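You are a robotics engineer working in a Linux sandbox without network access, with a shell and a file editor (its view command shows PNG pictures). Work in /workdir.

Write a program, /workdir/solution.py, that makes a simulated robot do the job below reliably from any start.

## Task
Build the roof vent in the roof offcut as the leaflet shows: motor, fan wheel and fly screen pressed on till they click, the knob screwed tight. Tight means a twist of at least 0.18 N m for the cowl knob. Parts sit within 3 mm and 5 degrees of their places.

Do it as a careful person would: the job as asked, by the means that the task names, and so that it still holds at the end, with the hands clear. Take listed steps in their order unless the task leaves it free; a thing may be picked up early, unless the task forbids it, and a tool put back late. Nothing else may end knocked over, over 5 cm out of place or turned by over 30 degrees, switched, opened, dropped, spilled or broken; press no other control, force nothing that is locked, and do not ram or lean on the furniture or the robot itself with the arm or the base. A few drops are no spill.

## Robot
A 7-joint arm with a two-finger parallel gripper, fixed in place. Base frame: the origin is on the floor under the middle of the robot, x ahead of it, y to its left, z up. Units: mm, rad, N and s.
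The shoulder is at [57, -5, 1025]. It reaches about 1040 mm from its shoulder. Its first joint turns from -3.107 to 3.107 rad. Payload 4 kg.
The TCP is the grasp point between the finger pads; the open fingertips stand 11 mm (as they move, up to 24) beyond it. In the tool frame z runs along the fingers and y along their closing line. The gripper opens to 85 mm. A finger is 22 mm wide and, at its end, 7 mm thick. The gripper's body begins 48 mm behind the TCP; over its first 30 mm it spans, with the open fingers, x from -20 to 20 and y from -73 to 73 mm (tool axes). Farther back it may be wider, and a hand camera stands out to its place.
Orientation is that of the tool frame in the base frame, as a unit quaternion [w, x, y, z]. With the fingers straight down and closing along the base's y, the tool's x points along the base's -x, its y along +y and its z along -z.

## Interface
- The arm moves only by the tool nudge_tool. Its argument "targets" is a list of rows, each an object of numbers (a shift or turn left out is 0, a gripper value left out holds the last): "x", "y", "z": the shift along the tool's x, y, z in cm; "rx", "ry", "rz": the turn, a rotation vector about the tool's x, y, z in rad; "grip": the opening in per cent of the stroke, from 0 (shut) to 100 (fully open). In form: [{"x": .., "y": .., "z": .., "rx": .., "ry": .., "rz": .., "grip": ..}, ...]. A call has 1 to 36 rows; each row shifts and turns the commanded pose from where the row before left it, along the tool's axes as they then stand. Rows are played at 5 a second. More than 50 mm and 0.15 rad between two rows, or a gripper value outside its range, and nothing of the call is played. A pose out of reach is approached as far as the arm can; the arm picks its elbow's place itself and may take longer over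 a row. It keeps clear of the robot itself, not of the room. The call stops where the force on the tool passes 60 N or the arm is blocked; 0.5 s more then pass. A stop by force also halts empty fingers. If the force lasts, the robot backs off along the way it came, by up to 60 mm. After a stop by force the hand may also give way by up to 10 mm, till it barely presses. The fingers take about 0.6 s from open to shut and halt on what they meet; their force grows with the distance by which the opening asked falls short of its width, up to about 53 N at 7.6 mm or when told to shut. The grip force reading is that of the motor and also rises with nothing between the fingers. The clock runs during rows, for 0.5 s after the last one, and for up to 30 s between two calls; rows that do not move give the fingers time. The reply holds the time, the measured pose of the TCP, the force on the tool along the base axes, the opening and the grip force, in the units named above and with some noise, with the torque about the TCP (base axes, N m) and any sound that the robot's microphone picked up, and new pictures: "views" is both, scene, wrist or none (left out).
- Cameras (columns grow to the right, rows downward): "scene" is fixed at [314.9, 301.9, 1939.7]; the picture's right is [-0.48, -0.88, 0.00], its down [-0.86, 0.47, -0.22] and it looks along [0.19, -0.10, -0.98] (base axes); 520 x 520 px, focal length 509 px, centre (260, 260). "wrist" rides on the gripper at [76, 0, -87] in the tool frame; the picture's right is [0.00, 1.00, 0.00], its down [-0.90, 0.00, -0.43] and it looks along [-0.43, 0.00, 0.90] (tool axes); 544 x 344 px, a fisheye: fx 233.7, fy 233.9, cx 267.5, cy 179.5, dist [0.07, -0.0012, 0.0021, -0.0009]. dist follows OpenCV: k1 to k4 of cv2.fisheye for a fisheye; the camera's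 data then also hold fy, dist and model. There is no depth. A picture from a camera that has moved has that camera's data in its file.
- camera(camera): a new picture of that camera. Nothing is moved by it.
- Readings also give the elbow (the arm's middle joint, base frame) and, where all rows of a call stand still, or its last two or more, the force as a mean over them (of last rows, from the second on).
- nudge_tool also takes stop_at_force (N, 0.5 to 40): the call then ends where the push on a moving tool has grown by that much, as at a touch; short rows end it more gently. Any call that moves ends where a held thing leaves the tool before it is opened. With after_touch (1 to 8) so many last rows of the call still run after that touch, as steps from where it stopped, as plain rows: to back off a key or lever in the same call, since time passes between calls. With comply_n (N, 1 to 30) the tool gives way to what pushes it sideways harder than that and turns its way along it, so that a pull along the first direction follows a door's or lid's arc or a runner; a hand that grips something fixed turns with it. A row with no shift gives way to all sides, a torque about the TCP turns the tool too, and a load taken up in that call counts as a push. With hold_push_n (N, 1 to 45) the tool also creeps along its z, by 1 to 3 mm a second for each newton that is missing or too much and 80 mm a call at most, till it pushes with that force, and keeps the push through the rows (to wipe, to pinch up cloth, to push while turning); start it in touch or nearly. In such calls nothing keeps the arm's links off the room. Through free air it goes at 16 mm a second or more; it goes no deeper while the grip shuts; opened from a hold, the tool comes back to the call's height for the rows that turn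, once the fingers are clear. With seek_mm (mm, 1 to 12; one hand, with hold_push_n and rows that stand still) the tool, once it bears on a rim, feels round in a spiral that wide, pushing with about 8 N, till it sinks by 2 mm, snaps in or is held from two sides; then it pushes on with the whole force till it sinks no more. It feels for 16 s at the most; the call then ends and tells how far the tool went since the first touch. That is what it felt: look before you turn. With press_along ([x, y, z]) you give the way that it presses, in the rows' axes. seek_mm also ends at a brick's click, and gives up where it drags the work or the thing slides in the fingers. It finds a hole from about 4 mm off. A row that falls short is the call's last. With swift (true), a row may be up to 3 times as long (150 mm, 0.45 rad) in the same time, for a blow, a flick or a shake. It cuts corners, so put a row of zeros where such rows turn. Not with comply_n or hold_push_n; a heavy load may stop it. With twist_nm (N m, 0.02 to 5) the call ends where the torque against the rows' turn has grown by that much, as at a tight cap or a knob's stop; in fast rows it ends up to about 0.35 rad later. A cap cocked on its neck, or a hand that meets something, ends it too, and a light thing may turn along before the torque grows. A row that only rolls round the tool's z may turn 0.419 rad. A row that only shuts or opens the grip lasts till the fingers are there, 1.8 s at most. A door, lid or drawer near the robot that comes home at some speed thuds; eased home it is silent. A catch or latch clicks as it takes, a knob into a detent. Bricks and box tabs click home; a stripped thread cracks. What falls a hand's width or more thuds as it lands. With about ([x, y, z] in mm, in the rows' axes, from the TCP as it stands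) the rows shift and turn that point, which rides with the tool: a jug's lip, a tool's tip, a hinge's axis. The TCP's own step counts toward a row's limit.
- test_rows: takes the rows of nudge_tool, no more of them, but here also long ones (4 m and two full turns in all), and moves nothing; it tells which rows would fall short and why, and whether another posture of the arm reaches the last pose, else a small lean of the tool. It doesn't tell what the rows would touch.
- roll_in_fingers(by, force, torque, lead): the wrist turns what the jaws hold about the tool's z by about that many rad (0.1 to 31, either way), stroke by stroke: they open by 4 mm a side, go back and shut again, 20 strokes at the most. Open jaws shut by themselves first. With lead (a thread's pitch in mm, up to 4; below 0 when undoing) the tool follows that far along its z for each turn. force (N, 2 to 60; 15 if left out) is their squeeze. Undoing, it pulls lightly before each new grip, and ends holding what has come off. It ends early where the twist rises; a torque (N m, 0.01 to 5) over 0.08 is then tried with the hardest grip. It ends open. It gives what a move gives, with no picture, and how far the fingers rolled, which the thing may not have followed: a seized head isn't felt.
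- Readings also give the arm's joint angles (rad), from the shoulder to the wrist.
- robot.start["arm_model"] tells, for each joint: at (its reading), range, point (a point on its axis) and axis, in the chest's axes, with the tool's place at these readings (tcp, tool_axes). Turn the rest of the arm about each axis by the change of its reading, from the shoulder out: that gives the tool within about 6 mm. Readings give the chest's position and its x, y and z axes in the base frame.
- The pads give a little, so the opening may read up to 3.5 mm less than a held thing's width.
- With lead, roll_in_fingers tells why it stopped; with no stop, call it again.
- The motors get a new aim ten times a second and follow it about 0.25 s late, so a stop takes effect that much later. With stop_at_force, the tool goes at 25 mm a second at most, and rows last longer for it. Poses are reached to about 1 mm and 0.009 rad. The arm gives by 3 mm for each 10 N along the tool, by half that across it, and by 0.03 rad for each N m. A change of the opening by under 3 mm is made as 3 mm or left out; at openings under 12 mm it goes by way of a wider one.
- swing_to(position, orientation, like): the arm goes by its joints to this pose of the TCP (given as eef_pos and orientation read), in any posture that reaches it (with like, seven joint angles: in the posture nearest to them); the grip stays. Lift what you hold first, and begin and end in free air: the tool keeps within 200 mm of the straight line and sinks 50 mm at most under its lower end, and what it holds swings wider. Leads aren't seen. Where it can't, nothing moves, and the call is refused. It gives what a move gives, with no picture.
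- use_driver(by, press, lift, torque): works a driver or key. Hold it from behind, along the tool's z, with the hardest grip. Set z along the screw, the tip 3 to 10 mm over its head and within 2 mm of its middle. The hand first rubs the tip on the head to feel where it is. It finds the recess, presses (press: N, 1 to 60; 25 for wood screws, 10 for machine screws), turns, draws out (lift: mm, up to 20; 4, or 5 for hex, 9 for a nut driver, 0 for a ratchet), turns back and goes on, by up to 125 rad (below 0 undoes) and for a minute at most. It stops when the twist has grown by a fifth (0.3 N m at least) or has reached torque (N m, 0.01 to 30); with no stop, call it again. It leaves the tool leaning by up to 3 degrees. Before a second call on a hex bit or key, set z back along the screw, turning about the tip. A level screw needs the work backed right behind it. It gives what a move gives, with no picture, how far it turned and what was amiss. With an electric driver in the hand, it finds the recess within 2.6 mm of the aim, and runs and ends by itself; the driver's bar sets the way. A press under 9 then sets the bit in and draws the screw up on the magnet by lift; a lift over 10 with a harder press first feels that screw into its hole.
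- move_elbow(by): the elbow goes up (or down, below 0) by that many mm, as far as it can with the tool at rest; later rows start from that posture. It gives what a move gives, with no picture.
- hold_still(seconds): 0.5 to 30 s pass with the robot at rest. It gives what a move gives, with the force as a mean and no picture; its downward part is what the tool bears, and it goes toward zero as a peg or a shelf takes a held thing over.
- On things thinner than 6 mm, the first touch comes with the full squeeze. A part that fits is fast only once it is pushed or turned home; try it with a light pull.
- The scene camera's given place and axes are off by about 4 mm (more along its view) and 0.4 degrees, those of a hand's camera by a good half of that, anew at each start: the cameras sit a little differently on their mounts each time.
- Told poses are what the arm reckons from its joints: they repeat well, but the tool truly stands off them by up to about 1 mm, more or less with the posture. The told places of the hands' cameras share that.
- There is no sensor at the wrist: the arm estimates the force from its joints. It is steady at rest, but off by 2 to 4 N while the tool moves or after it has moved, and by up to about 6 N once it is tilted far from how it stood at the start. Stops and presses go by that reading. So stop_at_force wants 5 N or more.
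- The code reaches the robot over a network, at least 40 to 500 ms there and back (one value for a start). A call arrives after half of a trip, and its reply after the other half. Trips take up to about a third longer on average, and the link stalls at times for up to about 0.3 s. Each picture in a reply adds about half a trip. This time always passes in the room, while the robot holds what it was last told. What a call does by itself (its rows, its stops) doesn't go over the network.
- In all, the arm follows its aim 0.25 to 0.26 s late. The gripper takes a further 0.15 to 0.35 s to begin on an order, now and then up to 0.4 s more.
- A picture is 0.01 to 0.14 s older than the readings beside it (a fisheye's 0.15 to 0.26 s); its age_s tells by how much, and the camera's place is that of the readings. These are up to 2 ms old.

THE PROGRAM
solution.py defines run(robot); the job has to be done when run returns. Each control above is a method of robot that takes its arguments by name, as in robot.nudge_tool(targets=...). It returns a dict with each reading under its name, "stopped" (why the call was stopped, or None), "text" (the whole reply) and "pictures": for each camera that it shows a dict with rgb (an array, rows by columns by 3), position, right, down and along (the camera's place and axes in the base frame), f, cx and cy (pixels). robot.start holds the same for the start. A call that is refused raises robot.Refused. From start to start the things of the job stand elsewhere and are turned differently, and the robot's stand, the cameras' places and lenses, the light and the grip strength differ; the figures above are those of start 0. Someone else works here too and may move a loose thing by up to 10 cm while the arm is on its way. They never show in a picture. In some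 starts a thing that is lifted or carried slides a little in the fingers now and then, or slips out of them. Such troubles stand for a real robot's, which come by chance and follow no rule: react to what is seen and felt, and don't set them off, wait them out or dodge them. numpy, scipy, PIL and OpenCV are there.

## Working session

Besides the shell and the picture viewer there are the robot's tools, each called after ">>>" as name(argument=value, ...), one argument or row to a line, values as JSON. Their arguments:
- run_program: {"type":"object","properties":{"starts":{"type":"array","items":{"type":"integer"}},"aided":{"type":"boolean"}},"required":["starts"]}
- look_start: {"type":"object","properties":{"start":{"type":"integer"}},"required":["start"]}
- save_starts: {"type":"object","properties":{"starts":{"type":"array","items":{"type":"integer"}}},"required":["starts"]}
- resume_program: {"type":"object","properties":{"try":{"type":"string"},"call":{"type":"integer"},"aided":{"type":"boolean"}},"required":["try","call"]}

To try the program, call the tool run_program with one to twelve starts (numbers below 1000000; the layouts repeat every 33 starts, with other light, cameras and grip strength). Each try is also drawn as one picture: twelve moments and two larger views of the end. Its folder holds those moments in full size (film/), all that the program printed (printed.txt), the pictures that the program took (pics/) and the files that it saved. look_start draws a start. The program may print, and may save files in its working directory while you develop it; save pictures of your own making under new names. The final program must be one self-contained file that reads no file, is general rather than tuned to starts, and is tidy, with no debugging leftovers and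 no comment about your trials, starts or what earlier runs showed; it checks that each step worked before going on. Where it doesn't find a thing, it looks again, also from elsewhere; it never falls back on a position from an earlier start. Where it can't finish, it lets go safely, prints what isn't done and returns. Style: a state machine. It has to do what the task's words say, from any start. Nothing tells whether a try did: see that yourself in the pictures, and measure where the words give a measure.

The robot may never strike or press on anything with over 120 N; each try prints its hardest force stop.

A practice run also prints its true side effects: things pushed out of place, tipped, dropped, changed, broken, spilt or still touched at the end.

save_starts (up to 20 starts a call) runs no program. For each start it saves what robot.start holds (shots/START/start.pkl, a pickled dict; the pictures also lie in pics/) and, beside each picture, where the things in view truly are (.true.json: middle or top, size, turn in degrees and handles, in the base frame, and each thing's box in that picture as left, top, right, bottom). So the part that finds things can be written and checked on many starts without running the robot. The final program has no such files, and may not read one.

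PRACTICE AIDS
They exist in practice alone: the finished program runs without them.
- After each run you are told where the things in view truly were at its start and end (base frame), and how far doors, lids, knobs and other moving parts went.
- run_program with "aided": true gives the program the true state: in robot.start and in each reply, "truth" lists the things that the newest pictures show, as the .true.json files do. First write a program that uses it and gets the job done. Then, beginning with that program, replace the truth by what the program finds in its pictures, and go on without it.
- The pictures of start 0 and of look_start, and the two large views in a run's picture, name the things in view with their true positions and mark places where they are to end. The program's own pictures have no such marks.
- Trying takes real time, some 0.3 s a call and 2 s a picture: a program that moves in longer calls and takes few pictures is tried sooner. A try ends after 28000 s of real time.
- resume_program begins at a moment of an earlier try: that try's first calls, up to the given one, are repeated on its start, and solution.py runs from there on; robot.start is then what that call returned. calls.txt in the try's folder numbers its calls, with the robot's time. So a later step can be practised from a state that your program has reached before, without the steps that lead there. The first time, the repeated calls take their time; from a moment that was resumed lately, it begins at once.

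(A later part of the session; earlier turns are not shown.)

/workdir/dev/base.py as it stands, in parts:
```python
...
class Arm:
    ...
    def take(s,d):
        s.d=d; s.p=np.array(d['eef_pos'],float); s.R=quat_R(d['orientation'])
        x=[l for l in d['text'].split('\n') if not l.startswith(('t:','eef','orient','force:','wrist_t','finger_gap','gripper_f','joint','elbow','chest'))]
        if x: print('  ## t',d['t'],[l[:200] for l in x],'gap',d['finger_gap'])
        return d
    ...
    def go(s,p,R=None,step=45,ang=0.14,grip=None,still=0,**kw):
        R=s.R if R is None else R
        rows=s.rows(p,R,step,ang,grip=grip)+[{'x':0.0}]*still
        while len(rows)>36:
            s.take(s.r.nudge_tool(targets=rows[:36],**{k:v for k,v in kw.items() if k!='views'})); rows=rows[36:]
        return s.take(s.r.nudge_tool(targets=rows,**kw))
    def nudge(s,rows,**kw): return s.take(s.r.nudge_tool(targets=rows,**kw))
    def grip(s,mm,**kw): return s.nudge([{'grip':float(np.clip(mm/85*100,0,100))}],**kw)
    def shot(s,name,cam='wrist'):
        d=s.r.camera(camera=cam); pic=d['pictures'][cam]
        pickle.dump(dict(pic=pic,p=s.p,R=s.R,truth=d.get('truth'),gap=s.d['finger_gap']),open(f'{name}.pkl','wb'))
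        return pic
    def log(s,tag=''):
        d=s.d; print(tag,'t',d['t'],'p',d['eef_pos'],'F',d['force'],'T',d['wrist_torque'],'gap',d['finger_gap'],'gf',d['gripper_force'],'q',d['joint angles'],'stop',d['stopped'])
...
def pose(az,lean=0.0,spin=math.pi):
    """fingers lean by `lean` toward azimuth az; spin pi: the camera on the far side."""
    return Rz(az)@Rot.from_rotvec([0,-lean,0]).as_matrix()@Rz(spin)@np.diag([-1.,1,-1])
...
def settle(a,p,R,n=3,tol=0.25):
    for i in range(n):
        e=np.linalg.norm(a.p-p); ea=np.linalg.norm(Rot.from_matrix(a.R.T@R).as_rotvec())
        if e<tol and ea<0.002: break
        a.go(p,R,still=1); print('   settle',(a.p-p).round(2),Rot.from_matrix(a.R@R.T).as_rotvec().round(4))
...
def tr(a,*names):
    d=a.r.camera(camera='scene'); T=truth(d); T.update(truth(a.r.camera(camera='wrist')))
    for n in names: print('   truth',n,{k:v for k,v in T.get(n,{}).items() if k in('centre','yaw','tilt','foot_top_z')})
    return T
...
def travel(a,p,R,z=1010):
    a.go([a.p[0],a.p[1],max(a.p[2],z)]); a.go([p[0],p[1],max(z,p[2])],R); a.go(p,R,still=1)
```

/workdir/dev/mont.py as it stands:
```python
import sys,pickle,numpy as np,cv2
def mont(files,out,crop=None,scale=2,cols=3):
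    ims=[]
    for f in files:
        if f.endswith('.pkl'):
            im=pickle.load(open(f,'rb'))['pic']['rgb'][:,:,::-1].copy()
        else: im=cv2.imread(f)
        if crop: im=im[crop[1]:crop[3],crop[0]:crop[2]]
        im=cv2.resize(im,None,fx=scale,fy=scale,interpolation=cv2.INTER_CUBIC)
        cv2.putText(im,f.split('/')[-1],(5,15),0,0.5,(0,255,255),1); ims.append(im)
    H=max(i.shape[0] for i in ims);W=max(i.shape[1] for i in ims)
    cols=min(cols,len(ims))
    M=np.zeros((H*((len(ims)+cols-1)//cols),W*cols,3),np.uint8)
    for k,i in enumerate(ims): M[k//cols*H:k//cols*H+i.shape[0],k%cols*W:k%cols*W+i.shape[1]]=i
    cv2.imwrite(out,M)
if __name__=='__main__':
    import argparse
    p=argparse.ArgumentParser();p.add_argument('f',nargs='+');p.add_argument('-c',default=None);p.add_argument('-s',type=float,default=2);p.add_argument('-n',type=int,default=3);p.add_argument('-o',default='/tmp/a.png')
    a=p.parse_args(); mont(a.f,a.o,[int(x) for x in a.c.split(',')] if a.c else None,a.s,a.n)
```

```bash
cd /workdir; R=runs/007_start0; tail -5 $R/calls.txt; grep -n -B1 -A3 "touch \[6" $R/printed.txt | sed 's/ q \[.*\] stop/ stop/' | cut -c1-200 | head -8
cat > dev/ex5.py <<'EOF'
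def steps(a,tag,n,d=0.15,lim=46):
    for i in range(n):
        a.nudge([{'z':d}]); print('   ',tag,i,a.p,a.d['force'],a.d['wrist_torque'])
        if a.d['force'][2]>lim or 'click' in a.d['text']: break
def run(robot):
    print(robot.start.keys())
    a=Arm(robot); O=np.array([665,200,890.])-[0.2,-0.1,0]
    steps(a,'motor',12); T=tr(a,'motor','body'); steps(a,'more',2); T=tr(a,'motor','body'); a.shot('m13')
    a.nudge([{'z':-0.3}]*2); a.log('relax'); a.grip(45); a.go(a.p+60*Z,step=15); tr(a,'motor'); a.shot('m14')
    c=np.array([492,48,872.]); R=pose(0.1,0); g=c+0; g[2]=850+12+23.7
    travel(a,g+40*Z,R); a.shot('w0'); a.go(g,R,step=10); settle(a,g,R,2); a.shot('w1'); a.grip(0); a.log('gripped'); a.shot('w2'); a.go(g+30*Z,R); a.shot('w3'); tr(a,'wheel')
    R=pose(0.3,0); p=O+0; p[2]=930+12+23.7
    travel(a,p+15*Z,R,z=1010); a.shot('w4'); a.go(p+4*Z,R,step=10); settle(a,p+4*Z,R); a.shot('w5'); tr(a,'motor','wheel')
    a.go(p-25*Z,R,step=2,stop_at_force=6); a.log(f'touch {p}'); tr(a,'motor','wheel')
    steps(a,'wheel',12); tr(a,'motor','wheel'); a.shot('w6')
    a.nudge([{'z':-0.3}]*2); a.log('relax'); a.grip(45); a.go(a.p+60*Z,step=15); tr(a,'wheel'); a.shot('w7')
    c=np.array([464,-100,872.]); R=pose(0.1,0); g=c+0; g[2]=850+31+23.7
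    travel(a,g+50*Z,R); a.shot('s0'); a.go(g,R,step=10); settle(a,g,R,2); a.shot('s1'); a.grip(0); a.log('gripped'); a.shot('s2'); a.go(g+30*Z,R); a.shot('s3'); tr(a,'screen')
    R=pose(0.3,0); p=O+0; p[2]=934+31+23.7
    travel(a,p+25*Z,R,z=1030); a.shot('s4'); a.go(p+4*Z,R,step=10); settle(a,p+4*Z,R); a.shot('s5'); tr(a,'screen')
    a.go(p-25*Z,R,step=2,stop_at_force=6); a.log(f'touch {p}'); tr(a,'screen')
    steps(a,'screen',12); tr(a,'screen'); a.shot('s6')
    a.nudge([{'z':-0.3}]*2); a.log('relax'); a.grip(45); a.go(a.p+60*Z,step=15); top=tr(a,'screen')['screen']['foot_top_z'][1]; a.shot('s7')
    c=np.array([700,-50,872.]); R=pose(0.1,0); g=c+0; g[2]=850+29+23.4
    travel(a,g+40*Z,R,z=1050); a.shot('c0'); a.go(g,R,step=10); settle(a,g,R,2); a.shot('c1'); a.grip(0); a.log('gripped'); a.shot('c2'); a.go(g+30*Z,R); a.shot('c3'); tr(a,'cowl')
    R=pose(0.3,0); p=O+0; p[2]=top+10+23.4
    travel(a,p+22*Z,R,z=1060); a.shot('c4'); a.go(p,R,step=10); settle(a,p,R); a.shot('c5'); tr(a,'cowl')
    a.go(p-50*Z,R,step=2,stop_at_force=6); a.log(f'touch {p}'); tr(a,'cowl','screen'); a.shot('c6')
    a.grip(45); a.go(a.p+50*Z,step=15); tr(a,'cowl'); a.shot('c7')
    c=np.array([670,-170,872.]); R=pose(0.1,0); g=c+0; g[2]=850+5+23.2
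    a.grip(55); travel(a,g+40*Z,R,z=1050); a.shot('k0'); a.go(g,R,step=10); settle(a,g,R,2); a.shot('k1'); a.grip(0); a.log('gripped'); a.shot('k2'); a.go(g+30*Z,R); a.shot('k3'); tr(a,'knob')
    R=pose(0.3,0); p=O+0; p[2]=top+5+23.2
    travel(a,p+15*Z,R,z=1050); a.shot('k4'); a.go(p+4*Z,R,step=10); settle(a,p+4*Z,R); a.shot('k5'); tr(a,'knob')
    a.go(p-20*Z,R,step=2,stop_at_force=6); a.log(f'touch {p}'); tr(a,'knob','cowl'); a.shot('k6')
EOF
cat dev/base.py dev/ex5.py > solution.py
```

```text
114 131.4 s camera
115 135.0 s nudge_tool
116 135.2 s camera
117 135.4 s camera
118 135.7 s camera
29-  ## t 65.9 ["stopped in row 8: the force on the tool changed by as much as was asked; the commanded pose now lies on the row's line, as far along as the tool got"] gap 6.0
30:touch [691.3        157.7        934.23029426] t 65.9 p [691.2, 158.0, 947.5] F [-1.3, -0.7, 0.4] T [0.11, -0.13, 0.2] gap 6.0 gf 51.5 stop stopped in row 8: the force on the tool changed by as muc
31-   truth body {'centre': [664.0, 200.0, 922.0], 'yaw': 0.0, 'tilt': 1, 'foot_top_z': [894.0, 950.0]}
32-   truth seal {'centre': [664.0, 200.0, 894.0], 'yaw': 180.0, 'tilt': 0, 'foot_top_z': [890.0, 898.0]}
33-  ## t 67.9 ['mean force: [-0.38, -0.69, 0.82]'] gap 24.7
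--
67-  ## t 135.0 ["stopped in row 14: the force on the tool changed by as much as was asked; the commanded pose now lies on the row's line, as far along as the tool got"] gap 28.1
68:touch [664.5 200.2 940.3] t 135.0 p [665.0, 200.2, 926.5] F [-0.4, -0.7, -0.4] T [0.14, -0.06, 0.27] gap 28.1 gf 52.7 stop stopped in row 14: the force on the tool changed by as much as was asked; 
```

>>> resume_program(
  try="runs/007_start0",
  call=115,
  aided=true,
)

```text
start 0: the program ran to its end; ended at 306 s after 187 calls; force stops 0; side effects: vent knob is still touched; picture: runs/008_start0/film.png
truly, at the start (base frame, mm): square seal middle [538.0, 534.0, 854.0], turned -139.0 degrees; vent body middle [730.0, 446.0, 876.0], turned -4.0 degrees; vent cowl middle [700.0, -50.0, 870.0], turned -90.0 degrees; fan motor middle [500.0, 353.0, 864.0], turned -106.0 degrees; fan wheel middle [492.0, 48.0, 861.0], turned -179.0 degrees; fly screen middle [464.0, -100.0, 886.0], turned 158.0 degrees; cowl knob middle [670.0, -170.0, 859.0], turned 87.0 degrees
truly, at the end (base frame, mm): vent body middle [665.0, 200.0, 908.0], turned 0.0 degrees; vent cowl middle [665.0, 199.0, 967.0], turned -79.0 degrees; cowl knob middle [665.0, 200.0, 1003.0], turned 94.0 degrees; roof offcut middle [665.0, 200.0, 870.0], turned -90.0 degrees; vent leaflet middle [897.0, 130.0, 983.0], turned -90.0 degrees
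 -0.0009]
   settle [-0.1  0.   0.2] [-0.0006  0.004  -0.0009]
   truth cowl {'centre': [665.0, 199.0, 1000.0], 'yaw': -79.0, 'tilt': 0, 'foot_top_z': [979.0, 1021.0]}
  ## t 272.3 ["stopped in row 22: the force on the tool changed by as much as was asked; the commanded pose now lies on the row's line, as far along as the tool got"] gap 27.6
touch [ 664.8  200.1 1031.4] t 272.3 p [665.3, 200.0, 997.8] F [-0.2, -0.2, -0.3] T [-0.07, 0.21, 0.23] gap 27.6 gf 52.7 q [0.218, 0.904, -0.351, 0.635, 0.274, 1.634, -0.126] stop stopped in row 22: the force on the tool changed by as much as was asked; the commanded pose now lies on the row's line, as far along as the tool got
   truth cowl {'centre': [665.0, 200.0, 967.0], 'yaw': -79.0, 'tilt': 0, 'foot_top_z': [946.0, 987.0]}
   truth screen {'centre': [666.0, 200.0, 962.0], 'yaw': 169.0, 'tilt': 0, 'foot_top_z': [926.0, 998.0]}
  ## t 274.4 ['mean force: [-0.11, -0.33, -0.31]'] gap 44.7
   truth cowl {'centre': [665.0, 200.0, 967.0], 'yaw': -79.0, 'tilt': 0, 'foot_top_z': [946.0, 987.0]}
  ## t 277.9 ['mean force: [-0.14, -0.37, -1.39]'] gap 54.9
   settle [ 0.5  0.4 -0.2] [0.002  0.0001 0.    ]
   settle [-0.5 -0.3  0.9] [0.002  0.0001 0.    ]
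  ## t 290.3 ['mean force: [-0.47, 0.65, -0.04]'] gap 31.7
gripped t 290.3 p [669.3, -170.4, 879.1] F [-0.7, 0.6, 1.0] T [0.03, 0.01, -0.03] gap 31.7 gf 53.4 q [-0.398, 0.93, -0.305, 0.967, 0.255, 1.271, 0.236] stop None
   truth knob {'centre': [670.0, -170.0, 888.0], 'yaw': 86.0, 'tilt': 0, 'foot_top_z': [879.0, 898.0]}
   settle [-0.4  0.2 -0.2] [-0.0076 -0.0032 -0.0029]
   settle [ 0.   0.1 -0.5] [-0.0029  0.0056 -0.0029]
   settle [ 0.5 -0.3 -0.4] [ 0.0059  0.0009 -0.0029]
   truth knob {'centre': [666.0, 200.0, 1012.0], 'yaw': 94.0, 'tilt': 0, 'foot_top_z': [1002.0, 1021.0]}
  ## t 305.1 ["stopped in row 9: the force on the tool changed by as much as was asked; the commanded pose now lies on the row's line, as far along as the tool got"] gap 31.2
touch [ 664.8  200.1 1026.2] t 305.1 p [665.0, 200.6, 1020.6] F [-0.1, 0.4, -0.1] T [-0.1, 0.06, 0.26] gap 31.2 gf 52.7 q [0.236, 0.901, -0.318, 0.56, 0.248, 1.7, -0.098] stop stopped in row 9: the force on the tool changed by as much as was asked; the commanded pose now lies on the row's line, as far along as the tool got
   truth knob {'centre': [665.0, 200.0, 1003.0], 'yaw': 94.0, 'tilt': 0, 'foot_top_z': [993.0, 1012.0]}
   truth cowl {'centre': [665.0, 199.0, 967.0], 'yaw': -79.0, 'tilt': 0, 'foot_top_z': [946.0, 987.0]}
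```

```bash
cd /workdir; R=runs/008_start0; sed 's/ q \[.*\] stop/ stop/; s/the force on the tool changed.*got//' $R/printed.txt | cut -c1-200 | grep -v -E "settle|mean force" | head -90; tail -4 $R/calls.txt; python3 dev/mont.py $R/{m14,w3,w5,w7,s3,s5,s7,c3,c5,c7,k3,k6}.pkl -s 1.6 -n 4 -c 115,40,425,330
```

```text
dict_keys(['stopped', 'text', 't', 'eef_pos', 'orientation', 'force', 'wrist_torque', 'finger_gap', 'gripper_force', 'joint angles', 'elbow', "joints allow a turn about the tool's z of", 'chest positi
  ## t 135.0 ["stopped in row 14: "] gap 28.1
    motor 0 [665.1 200.3 926.4] [-0.1, -0.6, 1.0] [0.17, -0.07, 0.29]
    motor 1 [665.2 200.3 926.4] [-0.8, -0.8, 4.2] [0.13, -0.07, 0.27]
    motor 2 [665.1 200.2 926.3] [-0.1, 0.0, 4.9] [0.18, -0.07, 0.27]
    motor 3 [665.3 200.3 926.3] [-1.4, -1.0, 8.0] [0.13, 0.01, 0.28]
    motor 4 [665.3 200.3 926.3] [0.0, -0.6, 8.6] [0.16, -0.04, 0.25]
    motor 5 [665.4 200.3 926.2] [-1.7, -0.6, 11.4] [0.14, -0.01, 0.25]
    motor 6 [665.4 200.3 926.2] [-1.2, -0.9, 12.6] [0.12, -0.01, 0.26]
    motor 7 [665.4 200.4 926.2] [-1.9, -1.3, 15.1] [0.13, 0.01, 0.26]
    motor 8 [665.5 200.5 926.2] [-2.2, -1.4, 16.4] [0.12, 0.04, 0.26]
    motor 9 [665.5 200.6 926.1] [-2.9, -1.7, 19.0] [0.11, 0.08, 0.24]
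    motor 10 [665.6 200.7 926.2] [-3.3, -1.9, 20.2] [0.08, 0.09, 0.27]
    motor 11 [665.8 200.8 926.1] [-4.2, -2.3, 22.9] [0.1, 0.08, 0.25]
   truth motor {'centre': [666.0, 200.0, 909.0], 'yaw': 179.0, 'tilt': 0, 'foot_top_z': [888.0, 930.0]}
   truth body {'centre': [665.0, 200.0, 908.0], 'yaw': 0.0, 'tilt': 0, 'foot_top_z': [882.0, 934.0]}
    more 0 [666.  200.9 926.1] [-4.7, -2.4, 24.1] [0.1, 0.06, 0.25]
    more 1 [666.1 200.8 926.1] [-4.0, -1.4, 25.0] [0.11, 0.05, 0.23]
   truth motor {'centre': [666.0, 200.0, 909.0], 'yaw': 179.0, 'tilt': 0, 'foot_top_z': [888.0, 930.0]}
   truth body {'centre': [666.0, 200.0, 908.0], 'yaw': 0.0, 'tilt': 0, 'foot_top_z': [882.0, 934.0]}
relax t 149.8 p [666.2, 200.8, 926.0] F [-2.1, -0.8, 18.8] T [0.14, 0.0, 0.26] gap 28.1 gf 52.9 stop None
   truth motor {'centre': [666.0, 200.0, 909.0], 'yaw': 179.0, 'tilt': 0, 'foot_top_z': [888.0, 930.0]}
gripped t 164.6 p [491.7, 48.4, 885.8] F [-0.9, 0.2, -0.9] T [0.16, -0.15, 0.0] gap 22.1 gf 52.4 stop None
   truth wheel {'centre': [492.0, 48.0, 891.0], 'yaw': -179.0, 'tilt': 0, 'foot_top_z': [880.0, 903.0]}
   truth motor {'centre': [666.0, 200.0, 909.0], 'yaw': 179.0, 'tilt': 0, 'foot_top_z': [888.0, 930.0]}
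   truth wheel {'centre': [665.0, 200.0, 945.0], 'yaw': -168.0, 'tilt': 0, 'foot_top_z': [934.0, 956.0]}
  ## t 180.1 ["stopped in row 10: "] gap 22.1
touch [664.8 200.1 965.7] t 180.1 p [664.4, 200.4, 957.0] F [-0.9, -1.0, 0.5] T [0.18, -0.1, 0.19] gap 22.1 gf 52.6 stop stopped in row 10: 
   truth motor {'centre': [665.0, 200.0, 909.0], 'yaw': 179.0, 'tilt': 0, 'foot_top_z': [888.0, 930.0]}
   truth wheel {'centre': [665.0, 200.0, 933.0], 'yaw': -168.0, 'tilt': 0, 'foot_top_z': [921.0, 944.0]}
    wheel 0 [664.5 200.5 956.9] [-1.0, -0.9, 2.9] [0.15, -0.08, 0.19]
    wheel 1 [664.6 200.6 956.9] [-1.1, -1.0, 4.0] [0.15, -0.07, 0.18]
    wheel 2 [664.8 200.7 956.9] [-1.2, -1.0, 5.2] [0.16, -0.06, 0.19]
    wheel 3 [665.1 200.8 957.1] [-1.4, -1.1, 7.8] [0.13, -0.04, 0.18]
    wheel 4 [665.2 200.7 957.1] [-1.0, -0.7, 8.6] [0.19, -0.04, 0.17]
    wheel 5 [665.4 200.9 957. ] [-0.5, -1.3, 10.8] [0.19, 0.02, 0.18]
    wheel 6 [665.3 200.9 957. ] [-0.6, -1.4, 11.9] [0.19, 0.01, 0.18]
    wheel 7 [665.6 200.9 956.9] [-2.0, -1.2, 14.7] [0.16, 0.04, 0.16]
    wheel 8 [665.6 200.9 956.9] [-1.4, -1.7, 15.6] [0.16, 0.09, 0.17]
    wheel 9 [665.7 201.2 956.8] [-2.1, -2.0, 18.5] [0.15, 0.12, 0.17]
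    wheel 10 [665.9 201.3 956.8] [-2.4, -2.2, 19.6] [0.16, 0.13, 0.17]
    wheel 11 [666.1 201.3 956.7] [-3.2, -2.6, 21.9] [0.14, 0.13, 0.16]
   truth motor {'centre': [666.0, 201.0, 909.0], 'yaw': 179.0, 'tilt': 1, 'foot_top_z': [888.0, 930.0]}
   truth wheel {'centre': [667.0, 201.0, 932.0], 'yaw': -168.0, 'tilt': 1, 'foot_top_z': [921.0, 943.0]}
relax t 193.5 p [666.3, 201.4, 956.6] F [-1.5, -1.8, 14.5] T [0.21, 0.01, 0.16] gap 22.1 gf 52.7 stop None
   truth wheel {'centre': [666.0, 200.0, 933.0], 'yaw': -168.0, 'tilt': 0, 'foot_top_z': [922.0, 944.0]}
gripped t 210.9 p [464.5, -100.8, 904.9] F [0.1, -0.8, -0.4] T [0.17, 0.01, 0.05] gap 23.9 gf 53.0 stop None
   truth screen {'centre': [464.0, -100.0, 915.0], 'yaw': 158.0, 'tilt': 1, 'foot_top_z': [878.0, 952.0]}
   truth screen {'centre': [666.0, 200.0, 974.0], 'yaw': 169.0, 'tilt': 1, 'foot_top_z': [937.0, 1011.0]}
  ## t 227.6 ["stopped in row 9: "] gap 23.9
touch [664.8 200.1 988.7] t 227.6 p [665.2, 200.5, 982.1] F [-1.4, -1.2, 0.1] T [0.21, 0.07, 0.01] gap 23.9 gf 52.3 stop stopped in row 9: 
   truth screen {'centre': [666.0, 200.0, 963.0], 'yaw': 169.0, 'tilt': 0, 'foot_top_z': [927.0, 1000.0]}
    screen 0 [664.8 200.8 982. ] [-0.8, -0.7, 1.8] [0.13, 0.08, -0.03]
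    screen 1 [664.9 200.9 981.9] [-1.2, -0.8, 5.0] [0.11, 0.12, -0.04]
    screen 2 [664.9 200.9 981.9] [-1.3, -0.8, 6.2] [0.09, 0.14, -0.01]
    screen 3 [665.  201.  981.8] [-1.7, -1.1, 8.8] [0.12, 0.16, -0.03]
    screen 4 [665.  200.9 981.6] [-1.8, -1.0, 10.0] [0.08, 0.17, -0.02]
    screen 5 [665.1 200.9 981.6] [-1.0, -0.2, 12.2] [0.07, 0.15, -0.03]
    screen 6 [665.4 201.  981.5] [-2.3, -1.3, 13.7] [0.07, 0.16, -0.02]
    screen 7 [665.4 200.8 981.5] [-1.7, -0.7, 16.0] [0.11, 0.17, -0.02]
    screen 8 [665.2 200.8 981.4] [-0.7, -0.6, 16.5] [0.1, 0.11, -0.01]
    screen 9 [665.4 200.9 981.4] [-3.2, -1.8, 18.6] [0.12, 0.14, 0.0]
  ## t 237.9 ['heard: snap'] gap 23.9
    screen 10 [665.  200.9 980.5] [-2.7, -0.7, 19.6] [-0.06, 0.07, 0.02]
    screen 11 [665.  201.  980.5] [-5.3, -1.5, 22.1] [-0.06, 0.07, -0.01]
   truth screen {'centre': [666.0, 201.0, 962.0], 'yaw': 169.0, 'tilt': 0, 'foot_top_z': [926.0, 998.0]}
relax t 240.6 p [665.1, 201.1, 980.5] F [-3.8, -0.9, 14.3] T [0.0, -0.03, 0.0] gap 23.9 gf 52.5 stop None
   truth screen {'centre': [666.0, 201.0, 962.0], 'yaw': 169.0, 'tilt': 0, 'foot_top_z': [926.0, 998.0]}
gripped t 255.0 p [700.2, -49.9, 902.2] F [-0.8, -0.5, -1.0] T [0.13, -0.22, 0.08] gap 27.6 gf 52.6 stop None
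   truth cowl {'centre': [700.0, -51.0, 901.0], 'yaw': -90.0, 'tilt': 1, 'foot_top_z': [880.0, 923.0]}
   truth cowl {'centre': [665.0, 199.0, 1000.0], 'yaw': -79.0, 'tilt': 0, 'foot_top_z': [979.0, 1021.0]}
  ## t 272.3 ["stopped in row 22: "] gap 27.6
touch [ 664.8  200.1 1031.4] t 272.3 p [665.3, 200.0, 997.8] F [-0.2, -0.2, -0.3] T [-0.07, 0.21, 0.23] gap 27.6 gf 52.7 stop stopped in row 22: 
   truth cowl {'centre': [665.0, 200.0, 967.0], 'yaw': -79.0, 'tilt': 0, 'foot_top_z': [946.0, 987.0]}
   truth screen {'centre': [666.0, 200.0, 962.0], 'yaw': 169.0, 'tilt': 0, 'foot_top_z': [926.0, 998.0]}
   truth cowl {'centre': [665.0, 200.0, 967.0], 'yaw': -79.0, 'tilt': 0, 'foot_top_z': [946.0, 987.0]}
gripped t 290.3 p [669.3, -170.4, 879.1] F [-0.7, 0.6, 1.0] T [0.03, 0.01, -0.03] gap 31.7 gf 53.4 stop None
   truth knob {'centre': [670.0, -170.0, 888.0], 'yaw': 86.0, 'tilt': 0, 'foot_top_z': [879.0, 898.0]}
   truth knob {'centre': [666.0, 200.0, 1012.0], 'yaw': 94.0, 'tilt': 0, 'foot_top_z': [1002.0, 1021.0]}
  ## t 305.1 ["stopped in row 9: "] gap 31.2
touch [ 664.8  200.1 1026.2] t 305.1 p [665.0, 200.6, 1020.6] F [-0.1, 0.4, -0.1] T [-0.1, 0.06, 0.26] gap 31.2 gf 52.7 stop stopped in row 9: 
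   truth knob {'centre': [665.0, 200.0, 1003.0], 'yaw': 94.0, 'tilt': 0, 'foot_top_z': [993.0, 1012.0]}
   truth cowl {'centre': [665.0, 199.0, 967.0], 'yaw': -79.0, 'tilt': 0, 'foot_top_z': [946.0, 987.0]}
299 305.1 s nudge_tool
300 305.3 s camera
301 305.6 s camera
302 305.9 s camera
```

View /tmp/a.png

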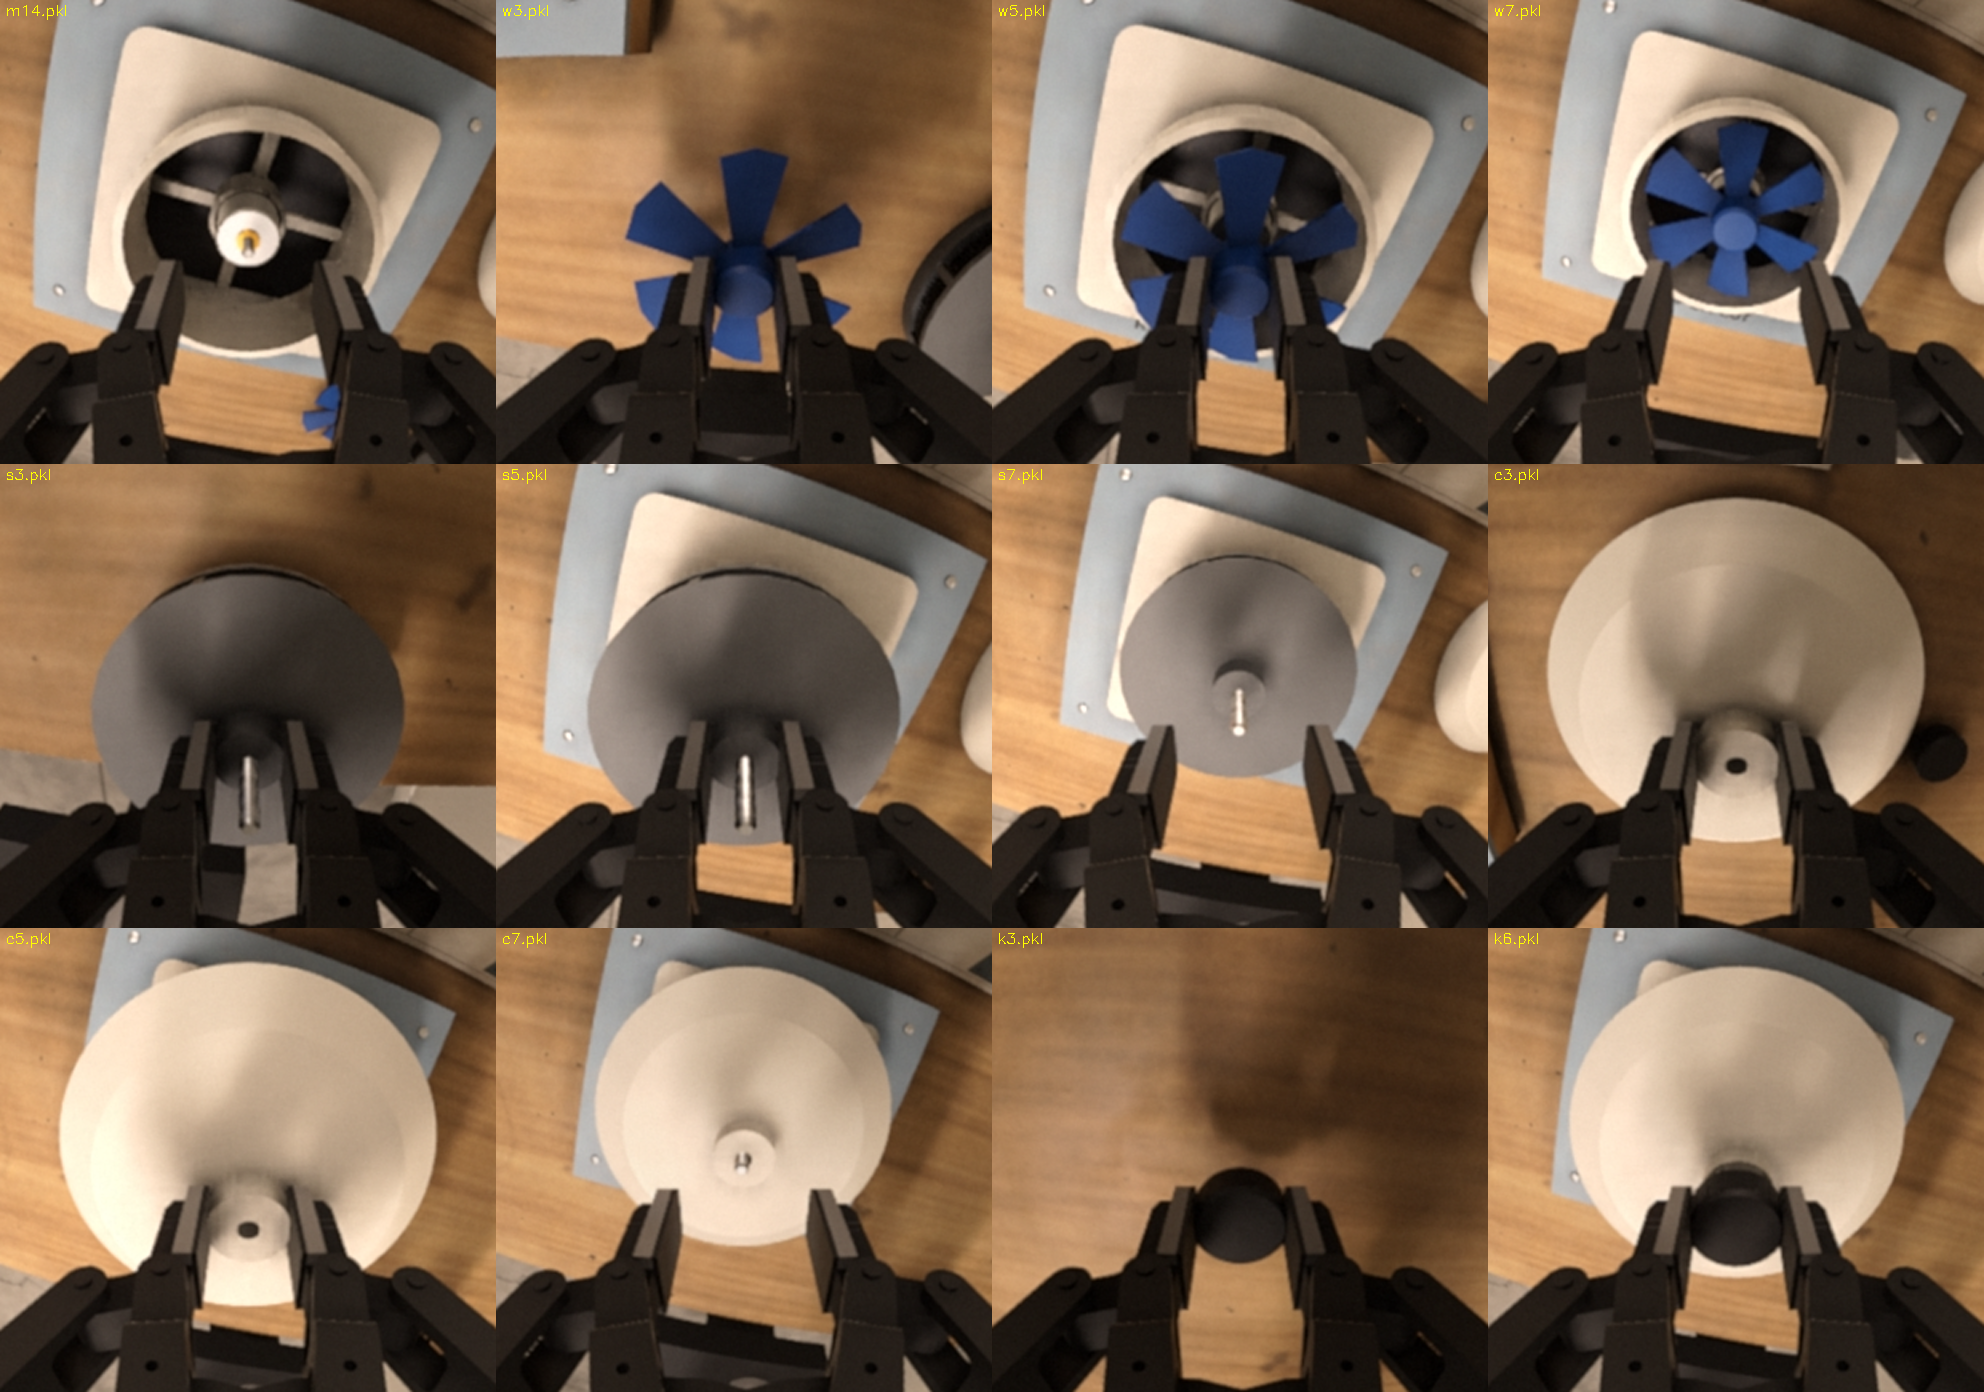

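```bash
cd /workdir; cat > dev/ex6.py <<'EOF'
def run(robot):
    a=Arm(robot); a.log('start')
    for i in range(4):
        a.take(robot.roll_in_fingers(by=16,force=20,torque=0.3,lead=1.0)); a.log('roll'); print(a.d['text']); tr(a,'knob','cowl','body')
        if 'twist' in a.d['text']: break
    a.shot('k7')
    a.grip(0); a.log('shut'); a.nudge([{'x':0}]*3); a.log('still')
    for i in range(24):
        a.nudge([{'rz':0.02}]*1+[{'x':0}]*2); print(i,a.p,a.d['joint angles'][6],a.d['force'],a.d['wrist_torque'])
    tr(a,'knob','cowl','body')
EOF
cat dev/base.py dev/ex6.py > solution.py
```

```text
(no output)
```

>>> resume_program(
  try="runs/008_start0",
  call=299,
  aided=true,
)

```text
start 0: the program ran to its end; ended at 530 s after 38 calls; force stops 0; side effects: vent knob is still touched; picture: runs/009_start0/film.png
truly, at the start (base frame, mm): square seal middle [538.0, 534.0, 854.0], turned -139.0 degrees; vent body middle [730.0, 446.0, 876.0], turned -4.0 degrees; vent cowl middle [700.0, -50.0, 870.0], turned -90.0 degrees; fan motor middle [500.0, 353.0, 864.0], turned -106.0 degrees; fan wheel middle [492.0, 48.0, 861.0], turned -179.0 degrees; fly screen middle [464.0, -100.0, 886.0], turned 158.0 degrees; cowl knob middle [670.0, -170.0, 859.0], turned 87.0 degrees
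truly, at the end (base frame, mm): vent body middle [665.0, 200.0, 908.0], turned -1.0 degrees; vent cowl middle [665.0, 199.0, 967.0], turned -79.0 degrees; cowl knob middle [665.0, 200.0, 997.0], turned 56.0 degrees; roof offcut middle [665.0, 200.0, 870.0], turned -90.0 degrees; vent leaflet middle [897.0, 130.0, 983.0], turned -90.0 degrees
n force: [-0.82, -0.23, -1.56]'] gap 31.7
7 [ 664.   200.6 1018.7] -0.396 [-0.8, -0.3, -1.5] [0.07, -0.09, 0.61]
  ## t 510.4 ['mean force: [-0.52, -0.48, -0.88]'] gap 31.7
8 [ 664.   200.7 1018.7] -0.419 [-0.5, -0.3, -0.9] [0.12, -0.03, 0.63]
  ## t 511.7 ['mean force: [-0.83, -0.2, -0.9]'] gap 31.7
9 [ 663.9  200.7 1018.7] -0.431 [-0.9, -0.1, -1.0] [0.1, -0.1, 0.65]
  ## t 513.0 ['mean force: [-0.95, -0.21, -0.77]'] gap 31.7
10 [ 663.9  200.7 1018.7] -0.452 [-0.9, -0.2, -0.8] [0.12, -0.12, 0.61]
  ## t 514.3 ['mean force: [-0.81, -0.14, -0.92]'] gap 31.2
11 [ 663.9  200.7 1018.7] -0.473 [-0.7, -0.1, -0.9] [0.09, -0.09, 0.71]
  ## t 515.5 ['mean force: [-0.7, 0.14, -0.96]'] gap 31.2
12 [ 663.9  200.7 1018.7] -0.492 [-0.7, 0.2, -1.0] [0.04, -0.08, 0.69]
  ## t 516.8 ['mean force: [-1.21, -0.09, -0.83]'] gap 31.2
13 [ 663.9  200.7 1018.7] -0.508 [-1.2, 0.0, -0.9] [0.06, -0.17, 0.7]
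  ## t 518.1 ['mean force: [-1.69, -0.94, -0.9]'] gap 31.2
14 [ 663.8  200.7 1018.7] -0.527 [-1.7, -0.9, -1.0] [0.17, -0.26, 0.68]
  ## t 519.3 ['mean force: [-1.61, -0.48, 0.26]'] gap 31.2
15 [ 663.7  200.8 1018.7] -0.548 [-1.7, -0.5, 0.1] [0.18, -0.2, 0.71]
  ## t 520.6 ['mean force: [-1.45, -0.64, -0.48]'] gap 31.2
16 [ 663.7  200.8 1018.7] -0.569 [-1.5, -0.6, -0.5] [0.14, -0.19, 0.8]
  ## t 521.9 ['mean force: [-1.38, -0.01, -0.53]'] gap 31.2
17 [ 663.7  200.9 1018.7] -0.586 [-1.4, 0.1, -0.6] [0.05, -0.22, 0.79]
  ## t 523.2 ['mean force: [-1.74, -0.22, -0.66]'] gap 31.2
18 [ 663.7  200.9 1018.7] -0.604 [-1.8, -0.2, -0.7] [0.13, -0.2, 0.77]
  ## t 524.7 ['mean force: [-1.58, 0.22, -0.8]'] gap 31.2
19 [ 663.7  200.9 1018.7] -0.623 [-1.6, 0.3, -0.8] [0.06, -0.19, 0.81]
  ## t 526.0 ['mean force: [-1.2, -0.14, 0.04]'] gap 31.2
20 [ 663.6  200.9 1018.7] -0.641 [-1.2, -0.1, 0.1] [0.13, -0.15, 0.78]
  ## t 527.2 ['mean force: [-1.36, -0.52, 0.25]'] gap 31.2
21 [ 663.6  201.  1018.7] -0.658 [-1.3, -0.5, 0.4] [0.13, -0.17, 0.86]
  ## t 528.5 ['mean force: [-2.97, -0.21, 0.08]'] gap 31.2
22 [ 663.7  201.  1018.7] -0.677 [-3.8, 0.0, 0.0] [0.1, -0.12, 0.7]
  ## t 529.8 ['mean force: [-1.52, -0.71, -0.33]'] gap 31.2
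23 [ 663.7  201.  1018.7] -0.7 [-1.5, -0.6, -0.2] [0.16, -0.13, 0.75]
   truth knob {'centre': [665.0, 200.0, 997.0], 'yaw': 56.0, 'tilt': 0, 'foot_top_z': [987.0, 1006.0]}
   truth cowl {'centre': [665.0, 199.0, 967.0], 'yaw': -79.0, 'tilt': 0, 'foot_top_z': [946.0, 987.0]}
   truth body {'centre': [665.0, 200.0, 908.0], 'yaw': -1.0, 'tilt': 0, 'foot_top_z': [882.0, 934.0]}
```

```bash
cd /workdir; R=runs/009_start0; cut -c1-420 $R/printed.txt | grep -v -E "settle|mean force|^(elbow|chest|orient|eef_pos|t:|finger_gap|gripper_force|joint angles|force:|wrist_t)"
```

```text
  ## t 302.1 ["stopped in row 6: the force on the tool changed by as much as was asked; the commanded pose now lies on the row's line, as far along as the tool got"] gap 31.7
start t 302.1 p [665.2, 200.1, 1022.2] F [0.1, 0.6, 1.2] T [0.02, 0.05, 0.21] gap 31.7 gf 52.7 q [0.243, 0.897, -0.279, 0.557, 0.213, 1.7, -0.086] stop stopped in row 6: the force on the tool changed by as much as was asked; the commanded pose now lies on the row's line, as far along as the tool got
roll t 365.5 p [664.4, 199.9, 1019.3] F [-0.1, -0.4, -0.5] T [-0.09, 0.16, 0.2] gap 47.3 gf 0.1 q [0.414, 0.892, 0.351, 0.565, -0.264, 1.716, -2.714] stop None
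fingers rolled: 15.359
strokes: 6
   truth knob {'centre': [665.0, 200.0, 1000.0], 'yaw': -62.0, 'tilt': 0, 'foot_top_z': [991.0, 1010.0]}
   truth cowl {'centre': [665.0, 199.0, 967.0], 'yaw': -79.0, 'tilt': 0, 'foot_top_z': [946.0, 987.0]}
   truth body {'centre': [665.0, 200.0, 908.0], 'yaw': 0.0, 'tilt': 0, 'foot_top_z': [882.0, 934.0]}
roll t 427.9 p [663.5, 200.4, 1018.6] F [-1.3, -1.0, -0.4] T [0.14, -0.18, 0.0] gap 47.3 gf 0.0 q [0.428, 0.881, 0.382, 0.597, -0.286, 1.695, -2.705] stop None
fingers rolled: 12.566
strokes: 5
   truth knob {'centre': [664.0, 200.0, 998.0], 'yaw': -63.0, 'tilt': 0, 'foot_top_z': [989.0, 1008.0]}
   truth cowl {'centre': [664.0, 199.0, 967.0], 'yaw': -79.0, 'tilt': 0, 'foot_top_z': [946.0, 987.0]}
   truth body {'centre': [664.0, 200.0, 908.0], 'yaw': 0.0, 'tilt': 0, 'foot_top_z': [882.0, 934.0]}
roll t 495.5 p [664.0, 200.5, 1018.7] F [-1.8, 0.0, -0.5] T [0.05, -0.18, 0.16] gap 47.3 gf 0.1 q [0.318, 0.885, -0.01, 0.569, 0.016, 1.693, -0.257] stop the twist at the wrist rose to the torque asked for
fingers rolled: 9.652
strokes: 6
stopped: the twist at the wrist rose to the torque asked for
   truth knob {'centre': [665.0, 200.0, 997.0], 'yaw': 80.0, 'tilt': 0, 'foot_top_z': [987.0, 1006.0]}
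   truth cowl {'centre': [665.0, 199.0, 967.0], 'yaw': -77.0, 'tilt': 0, 'foot_top_z': [946.0, 987.0]}
   truth body {'centre': [665.0, 200.0, 908.0], 'yaw': 1.0, 'tilt': 0, 'foot_top_z': [882.0, 934.0]}
shut t 497.6 p [664.0, 200.5, 1018.7] F [-1.8, 0.0, -0.3] T [0.06, -0.19, 0.15] gap 31.7 gf 52.9 q [0.318, 0.885, -0.01, 0.569, 0.016, 1.693, -0.257] stop None
still t 498.8 p [664.0, 200.5, 1018.7] F [-1.8, 0.0, -0.3] T [0.07, -0.2, 0.16] gap 31.7 gf 52.7 q [0.318, 0.885, -0.01, 0.569, 0.016, 1.693, -0.257] stop None
0 [ 664.   200.6 1018.7] -0.269 [-1.8, 0.2, -0.2] [0.04, -0.21, 0.33]
1 [ 664.   200.6 1018.7] -0.288 [-1.3, 0.2, -1.1] [0.0, -0.16, 0.37]
2 [ 664.   200.6 1018.7] -0.302 [-0.8, -0.1, -0.9] [0.04, -0.11, 0.55]
3 [ 664.   200.6 1018.7] -0.323 [-0.5, -0.2, -1.4] [0.05, -0.08, 0.6]
4 [ 664.   200.6 1018.7] -0.337 [-0.6, -0.2, -1.8] [0.09, -0.11, 0.58]
5 [ 664.   200.6 1018.7] -0.361 [-0.2, -0.3, -1.3] [0.05, -0.05, 0.61]
6 [ 664.   200.6 1018.7] -0.374 [-0.6, -0.6, -1.3] [0.08, -0.09, 0.74]
7 [ 664.   200.6 1018.7] -0.396 [-0.8, -0.3, -1.5] [0.07, -0.09, 0.61]
8 [ 664.   200.7 1018.7] -0.419 [-0.5, -0.3, -0.9] [0.12, -0.03, 0.63]
9 [ 663.9  200.7 1018.7] -0.431 [-0.9, -0.1, -1.0] [0.1, -0.1, 0.65]
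10 [ 663.9  200.7 1018.7] -0.452 [-0.9, -0.2, -0.8] [0.12, -0.12, 0.61]
11 [ 663.9  200.7 1018.7] -0.473 [-0.7, -0.1, -0.9] [0.09, -0.09, 0.71]
12 [ 663.9  200.7 1018.7] -0.492 [-0.7, 0.2, -1.0] [0.04, -0.08, 0.69]
13 [ 663.9  200.7 1018.7] -0.508 [-1.2, 0.0, -0.9] [0.06, -0.17, 0.7]
14 [ 663.8  200.7 1018.7] -0.527 [-1.7, -0.9, -1.0] [0.17, -0.26, 0.68]
15 [ 663.7  200.8 1018.7] -0.548 [-1.7, -0.5, 0.1] [0.18, -0.2, 0.71]
16 [ 663.7  200.8 1018.7] -0.569 [-1.5, -0.6, -0.5] [0.14, -0.19, 0.8]
17 [ 663.7  200.9 1018.7] -0.586 [-1.4, 0.1, -0.6] [0.05, -0.22, 0.79]
18 [ 663.7  200.9 1018.7] -0.604 [-1.8, -0.2, -0.7] [0.13, -0.2, 0.77]
19 [ 663.7  200.9 1018.7] -0.623 [-1.6, 0.3, -0.8] [0.06, -0.19, 0.81]
20 [ 663.6  200.9 1018.7] -0.641 [-1.2, -0.1, 0.1] [0.13, -0.15, 0.78]
21 [ 663.6  201.  1018.7] -0.658 [-1.3, -0.5, 0.4] [0.13, -0.17, 0.86]
22 [ 663.7  201.  1018.7] -0.677 [-3.8, 0.0, 0.0] [0.1, -0.12, 0.7]
23 [ 663.7  201.  1018.7] -0.7 [-1.5, -0.6, -0.2] [0.16, -0.13, 0.75]
   truth knob {'centre': [665.0, 200.0, 997.0], 'yaw': 56.0, 'tilt': 0, 'foot_top_z': [987.0, 1006.0]}
   truth cowl {'centre': [665.0, 199.0, 967.0], 'yaw': -79.0, 'tilt': 0, 'foot_top_z': [946.0, 987.0]}
   truth body {'centre': [665.0, 200.0, 908.0], 'yaw': -1.0, 'tilt': 0, 'foot_top_z': [882.0, 934.0]}
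```

```bash
cd /workdir; cat > dev/ex7.py <<'EOF'
def run(robot):
    a=Arm(robot); O=np.array([665,200,890.])-[0.2,-0.1,0]
    for f in (15,25,32,38,45):
        a.nudge([{'x':0}]*10,hold_push_n=f); a.log(f'hold {f}')
        if 'heard' in a.d['text']: break
    T=tr(a,'motor','body')
    a.nudge([{'x':0}]*10,hold_push_n=2); a.log('hold 2')
    a.nudge([{'z':-0.3}]); a.log('up');a.nudge([{'z':-0.3}]); a.log('up'); T=tr(a,'motor','body'); a.nudge([{'z':0.5}]); a.log('dn')
    a.grip(45); a.log('open'); a.go(a.p+60*Z,step=15); a.log('up'); tr(a,'motor'); a.shot('m14')
    c=np.array([492,48,872.]); R=pose(0.1,0); g=c+0; g[2]=850+12+23.7
    travel(a,g+10*Z,R); a.go(g,R,step=10); a.grip(0); a.log('gripped')
    R=pose(0.3,0); p=O+[3,-1.5,0]; p[2]=930+12+23.7
    travel(a,p+15*Z,R,z=1010); a.go(p+2*Z,R,step=10); tr(a,'motor','wheel')
    a.go(p-25*Z,R,step=2,stop_at_force=6); a.log(f'touch {p}'); tr(a,'motor','wheel')
    a.nudge([{'x':0}]*5,hold_push_n=12,seek_mm=6); a.log('seek'); print(a.d['text']); tr(a,'motor','wheel')
    for f in (15,25,32,38,45):
        a.nudge([{'x':0}]*10,hold_push_n=f); a.log(f'hold {f}')
        if 'heard' in a.d['text']: break
    tr(a,'motor','wheel')
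EOF
cat dev/base.py dev/ex7.py > solution.py
```

```text
(no output)
```

>>> resume_program(
  try="runs/007_start0",
  call=115,
  aided=true,
)

```text
start 0: the program ran to its end; ended at 192 s after 39 calls; force stops 0; side effects: vent fan is still touched; picture: runs/010_start0/film.png
truly, at the start (base frame, mm): square seal middle [538.0, 534.0, 854.0], turned -139.0 degrees; vent body middle [730.0, 446.0, 876.0], turned -4.0 degrees; vent cowl middle [700.0, -50.0, 870.0], turned -90.0 degrees; fan motor middle [500.0, 353.0, 864.0], turned -106.0 degrees; fan wheel middle [492.0, 48.0, 861.0], turned -179.0 degrees; fly screen middle [464.0, -100.0, 886.0], turned 158.0 degrees; cowl knob middle [670.0, -170.0, 859.0], turned 87.0 degrees
truly, at the end (base frame, mm): vent body middle [665.0, 201.0, 908.0], turned 0.0 degrees; vent cowl middle [700.0, -50.0, 870.0], turned -90.0 degrees; fan motor middle [666.0, 201.0, 909.0], turned -172.0 degrees; fan wheel middle [666.0, 201.0, 931.0], turned -168.0 degrees; fly screen middle [464.0, -100.0, 886.0], turned 158.0 degrees; cowl knob middle [670.0, -170.0, 859.0], turned 87.0 degrees; roof offcut middle [665.0, 200.0, 870.0], turned -90.0 degrees; vent leaflet middle [897.0, 130.0, 983.0], turned -90.0 degrees
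[667.8, 198.2, 965.5] F [-0.9, -0.7, -0.9] T [0.26, 0.01, 0.12] gap 22.1 gf 52.6 q [0.206, 0.904, -0.325, 0.737, 0.25, 1.525, -0.126] stop stopped in row 5: the force on the tool changed by as much as was asked; the commanded pose now lies on the row's line, as far along as the tool got
   truth motor {'centre': [664.0, 200.0, 909.0], 'yaw': -179.0, 'tilt': 0, 'foot_top_z': [888.0, 930.0]}
   truth wheel {'centre': [668.0, 198.0, 941.0], 'yaw': -168.0, 'tilt': 0, 'foot_top_z': [930.0, 953.0]}
  ## t 185.2 ['mean force: [-0.96, -0.21, 6.85]', 'the tool went since the first touch: [-5.0, 2.4, -8.7]', 'stopped in row 5: it sank and bears again, or is held from two sides; the commanded pose is now the measured one'] gap 22.1
seek t 185.2 p [663.1, 200.6, 956.8] F [-1.0, 0.7, 0.4] T [0.0, -0.1, 0.12] gap 22.1 gf 52.2 q [0.211, 0.888, -0.316, 0.796, 0.248, 1.478, -0.131] stop stopped in row 5: it sank and bears again, or is held from two sides; the commanded pose is now the measured one
t: 185.2
eef_pos: [663.1, 200.6, 956.8]
orientation: [0.001, 0.988, 0.152, 0.004]
force: [-1.0, 0.7, 0.4]
mean force: [-0.96, -0.21, 6.85]
wrist_torque: [0.0, -0.1, 0.12]
finger_gap: 22.1
gripper_force: 52.2
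joint angles: [0.211, 0.888, -0.316, 0.796, 0.248, 1.478, -0.131]
elbow: [378.9, 62.9, 1292.0]
joints allow a turn about the tool's z of: [3.142, -3.491]
the tool went since the first touch: [-5.0, 2.4, -8.7]
chest position: [0.0, 0.1, 1024.7]
chest axes: [[1.0, 0.0, 0.0], [0.0, 1.0, 0.0], [0.0, 0.0, 1.0]]
stopped in row 5: it sank and bears again, or is held from two sides; the commanded pose is now the measured one
   truth motor {'centre': [664.0, 200.0, 909.0], 'yaw': -172.0, 'tilt': 1, 'foot_top_z': [888.0, 931.0]}
   truth wheel {'centre': [664.0, 200.0, 933.0], 'yaw': -168.0, 'tilt': 1, 'foot_top_z': [921.0, 944.0]}
  ## t 188.4 ['mean force: [-1.6, 0.1, 12.85]'] gap 22.1
hold 15 t 188.4 p [664.0, 201.3, 956.3] F [-0.9, 0.3, 14.6] T [0.03, -0.07, 0.14] gap 22.1 gf 52.3 q [0.209, 0.881, -0.314, 0.813, 0.248, 1.456, -0.133] stop None
  ## t 191.0 ['mean force: [-3.0, -0.78, 23.08]', 'heard: snap'] gap 22.1
hold 25 t 191.0 p [665.4, 201.6, 954.8] F [-3.0, -1.3, 24.5] T [-0.06, 0.05, 0.2] gap 22.1 gf 53.0 q [0.211, 0.88, -0.312, 0.822, 0.25, 1.443, -0.136] stop None
   truth motor {'centre': [666.0, 201.0, 909.0], 'yaw': -172.0, 'tilt': 2, 'foot_top_z': [887.0, 930.0]}
   truth wheel {'centre': [666.0, 201.0, 931.0], 'yaw': -168.0, 'tilt': 2, 'foot_top_z': [918.0, 943.0]}
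```

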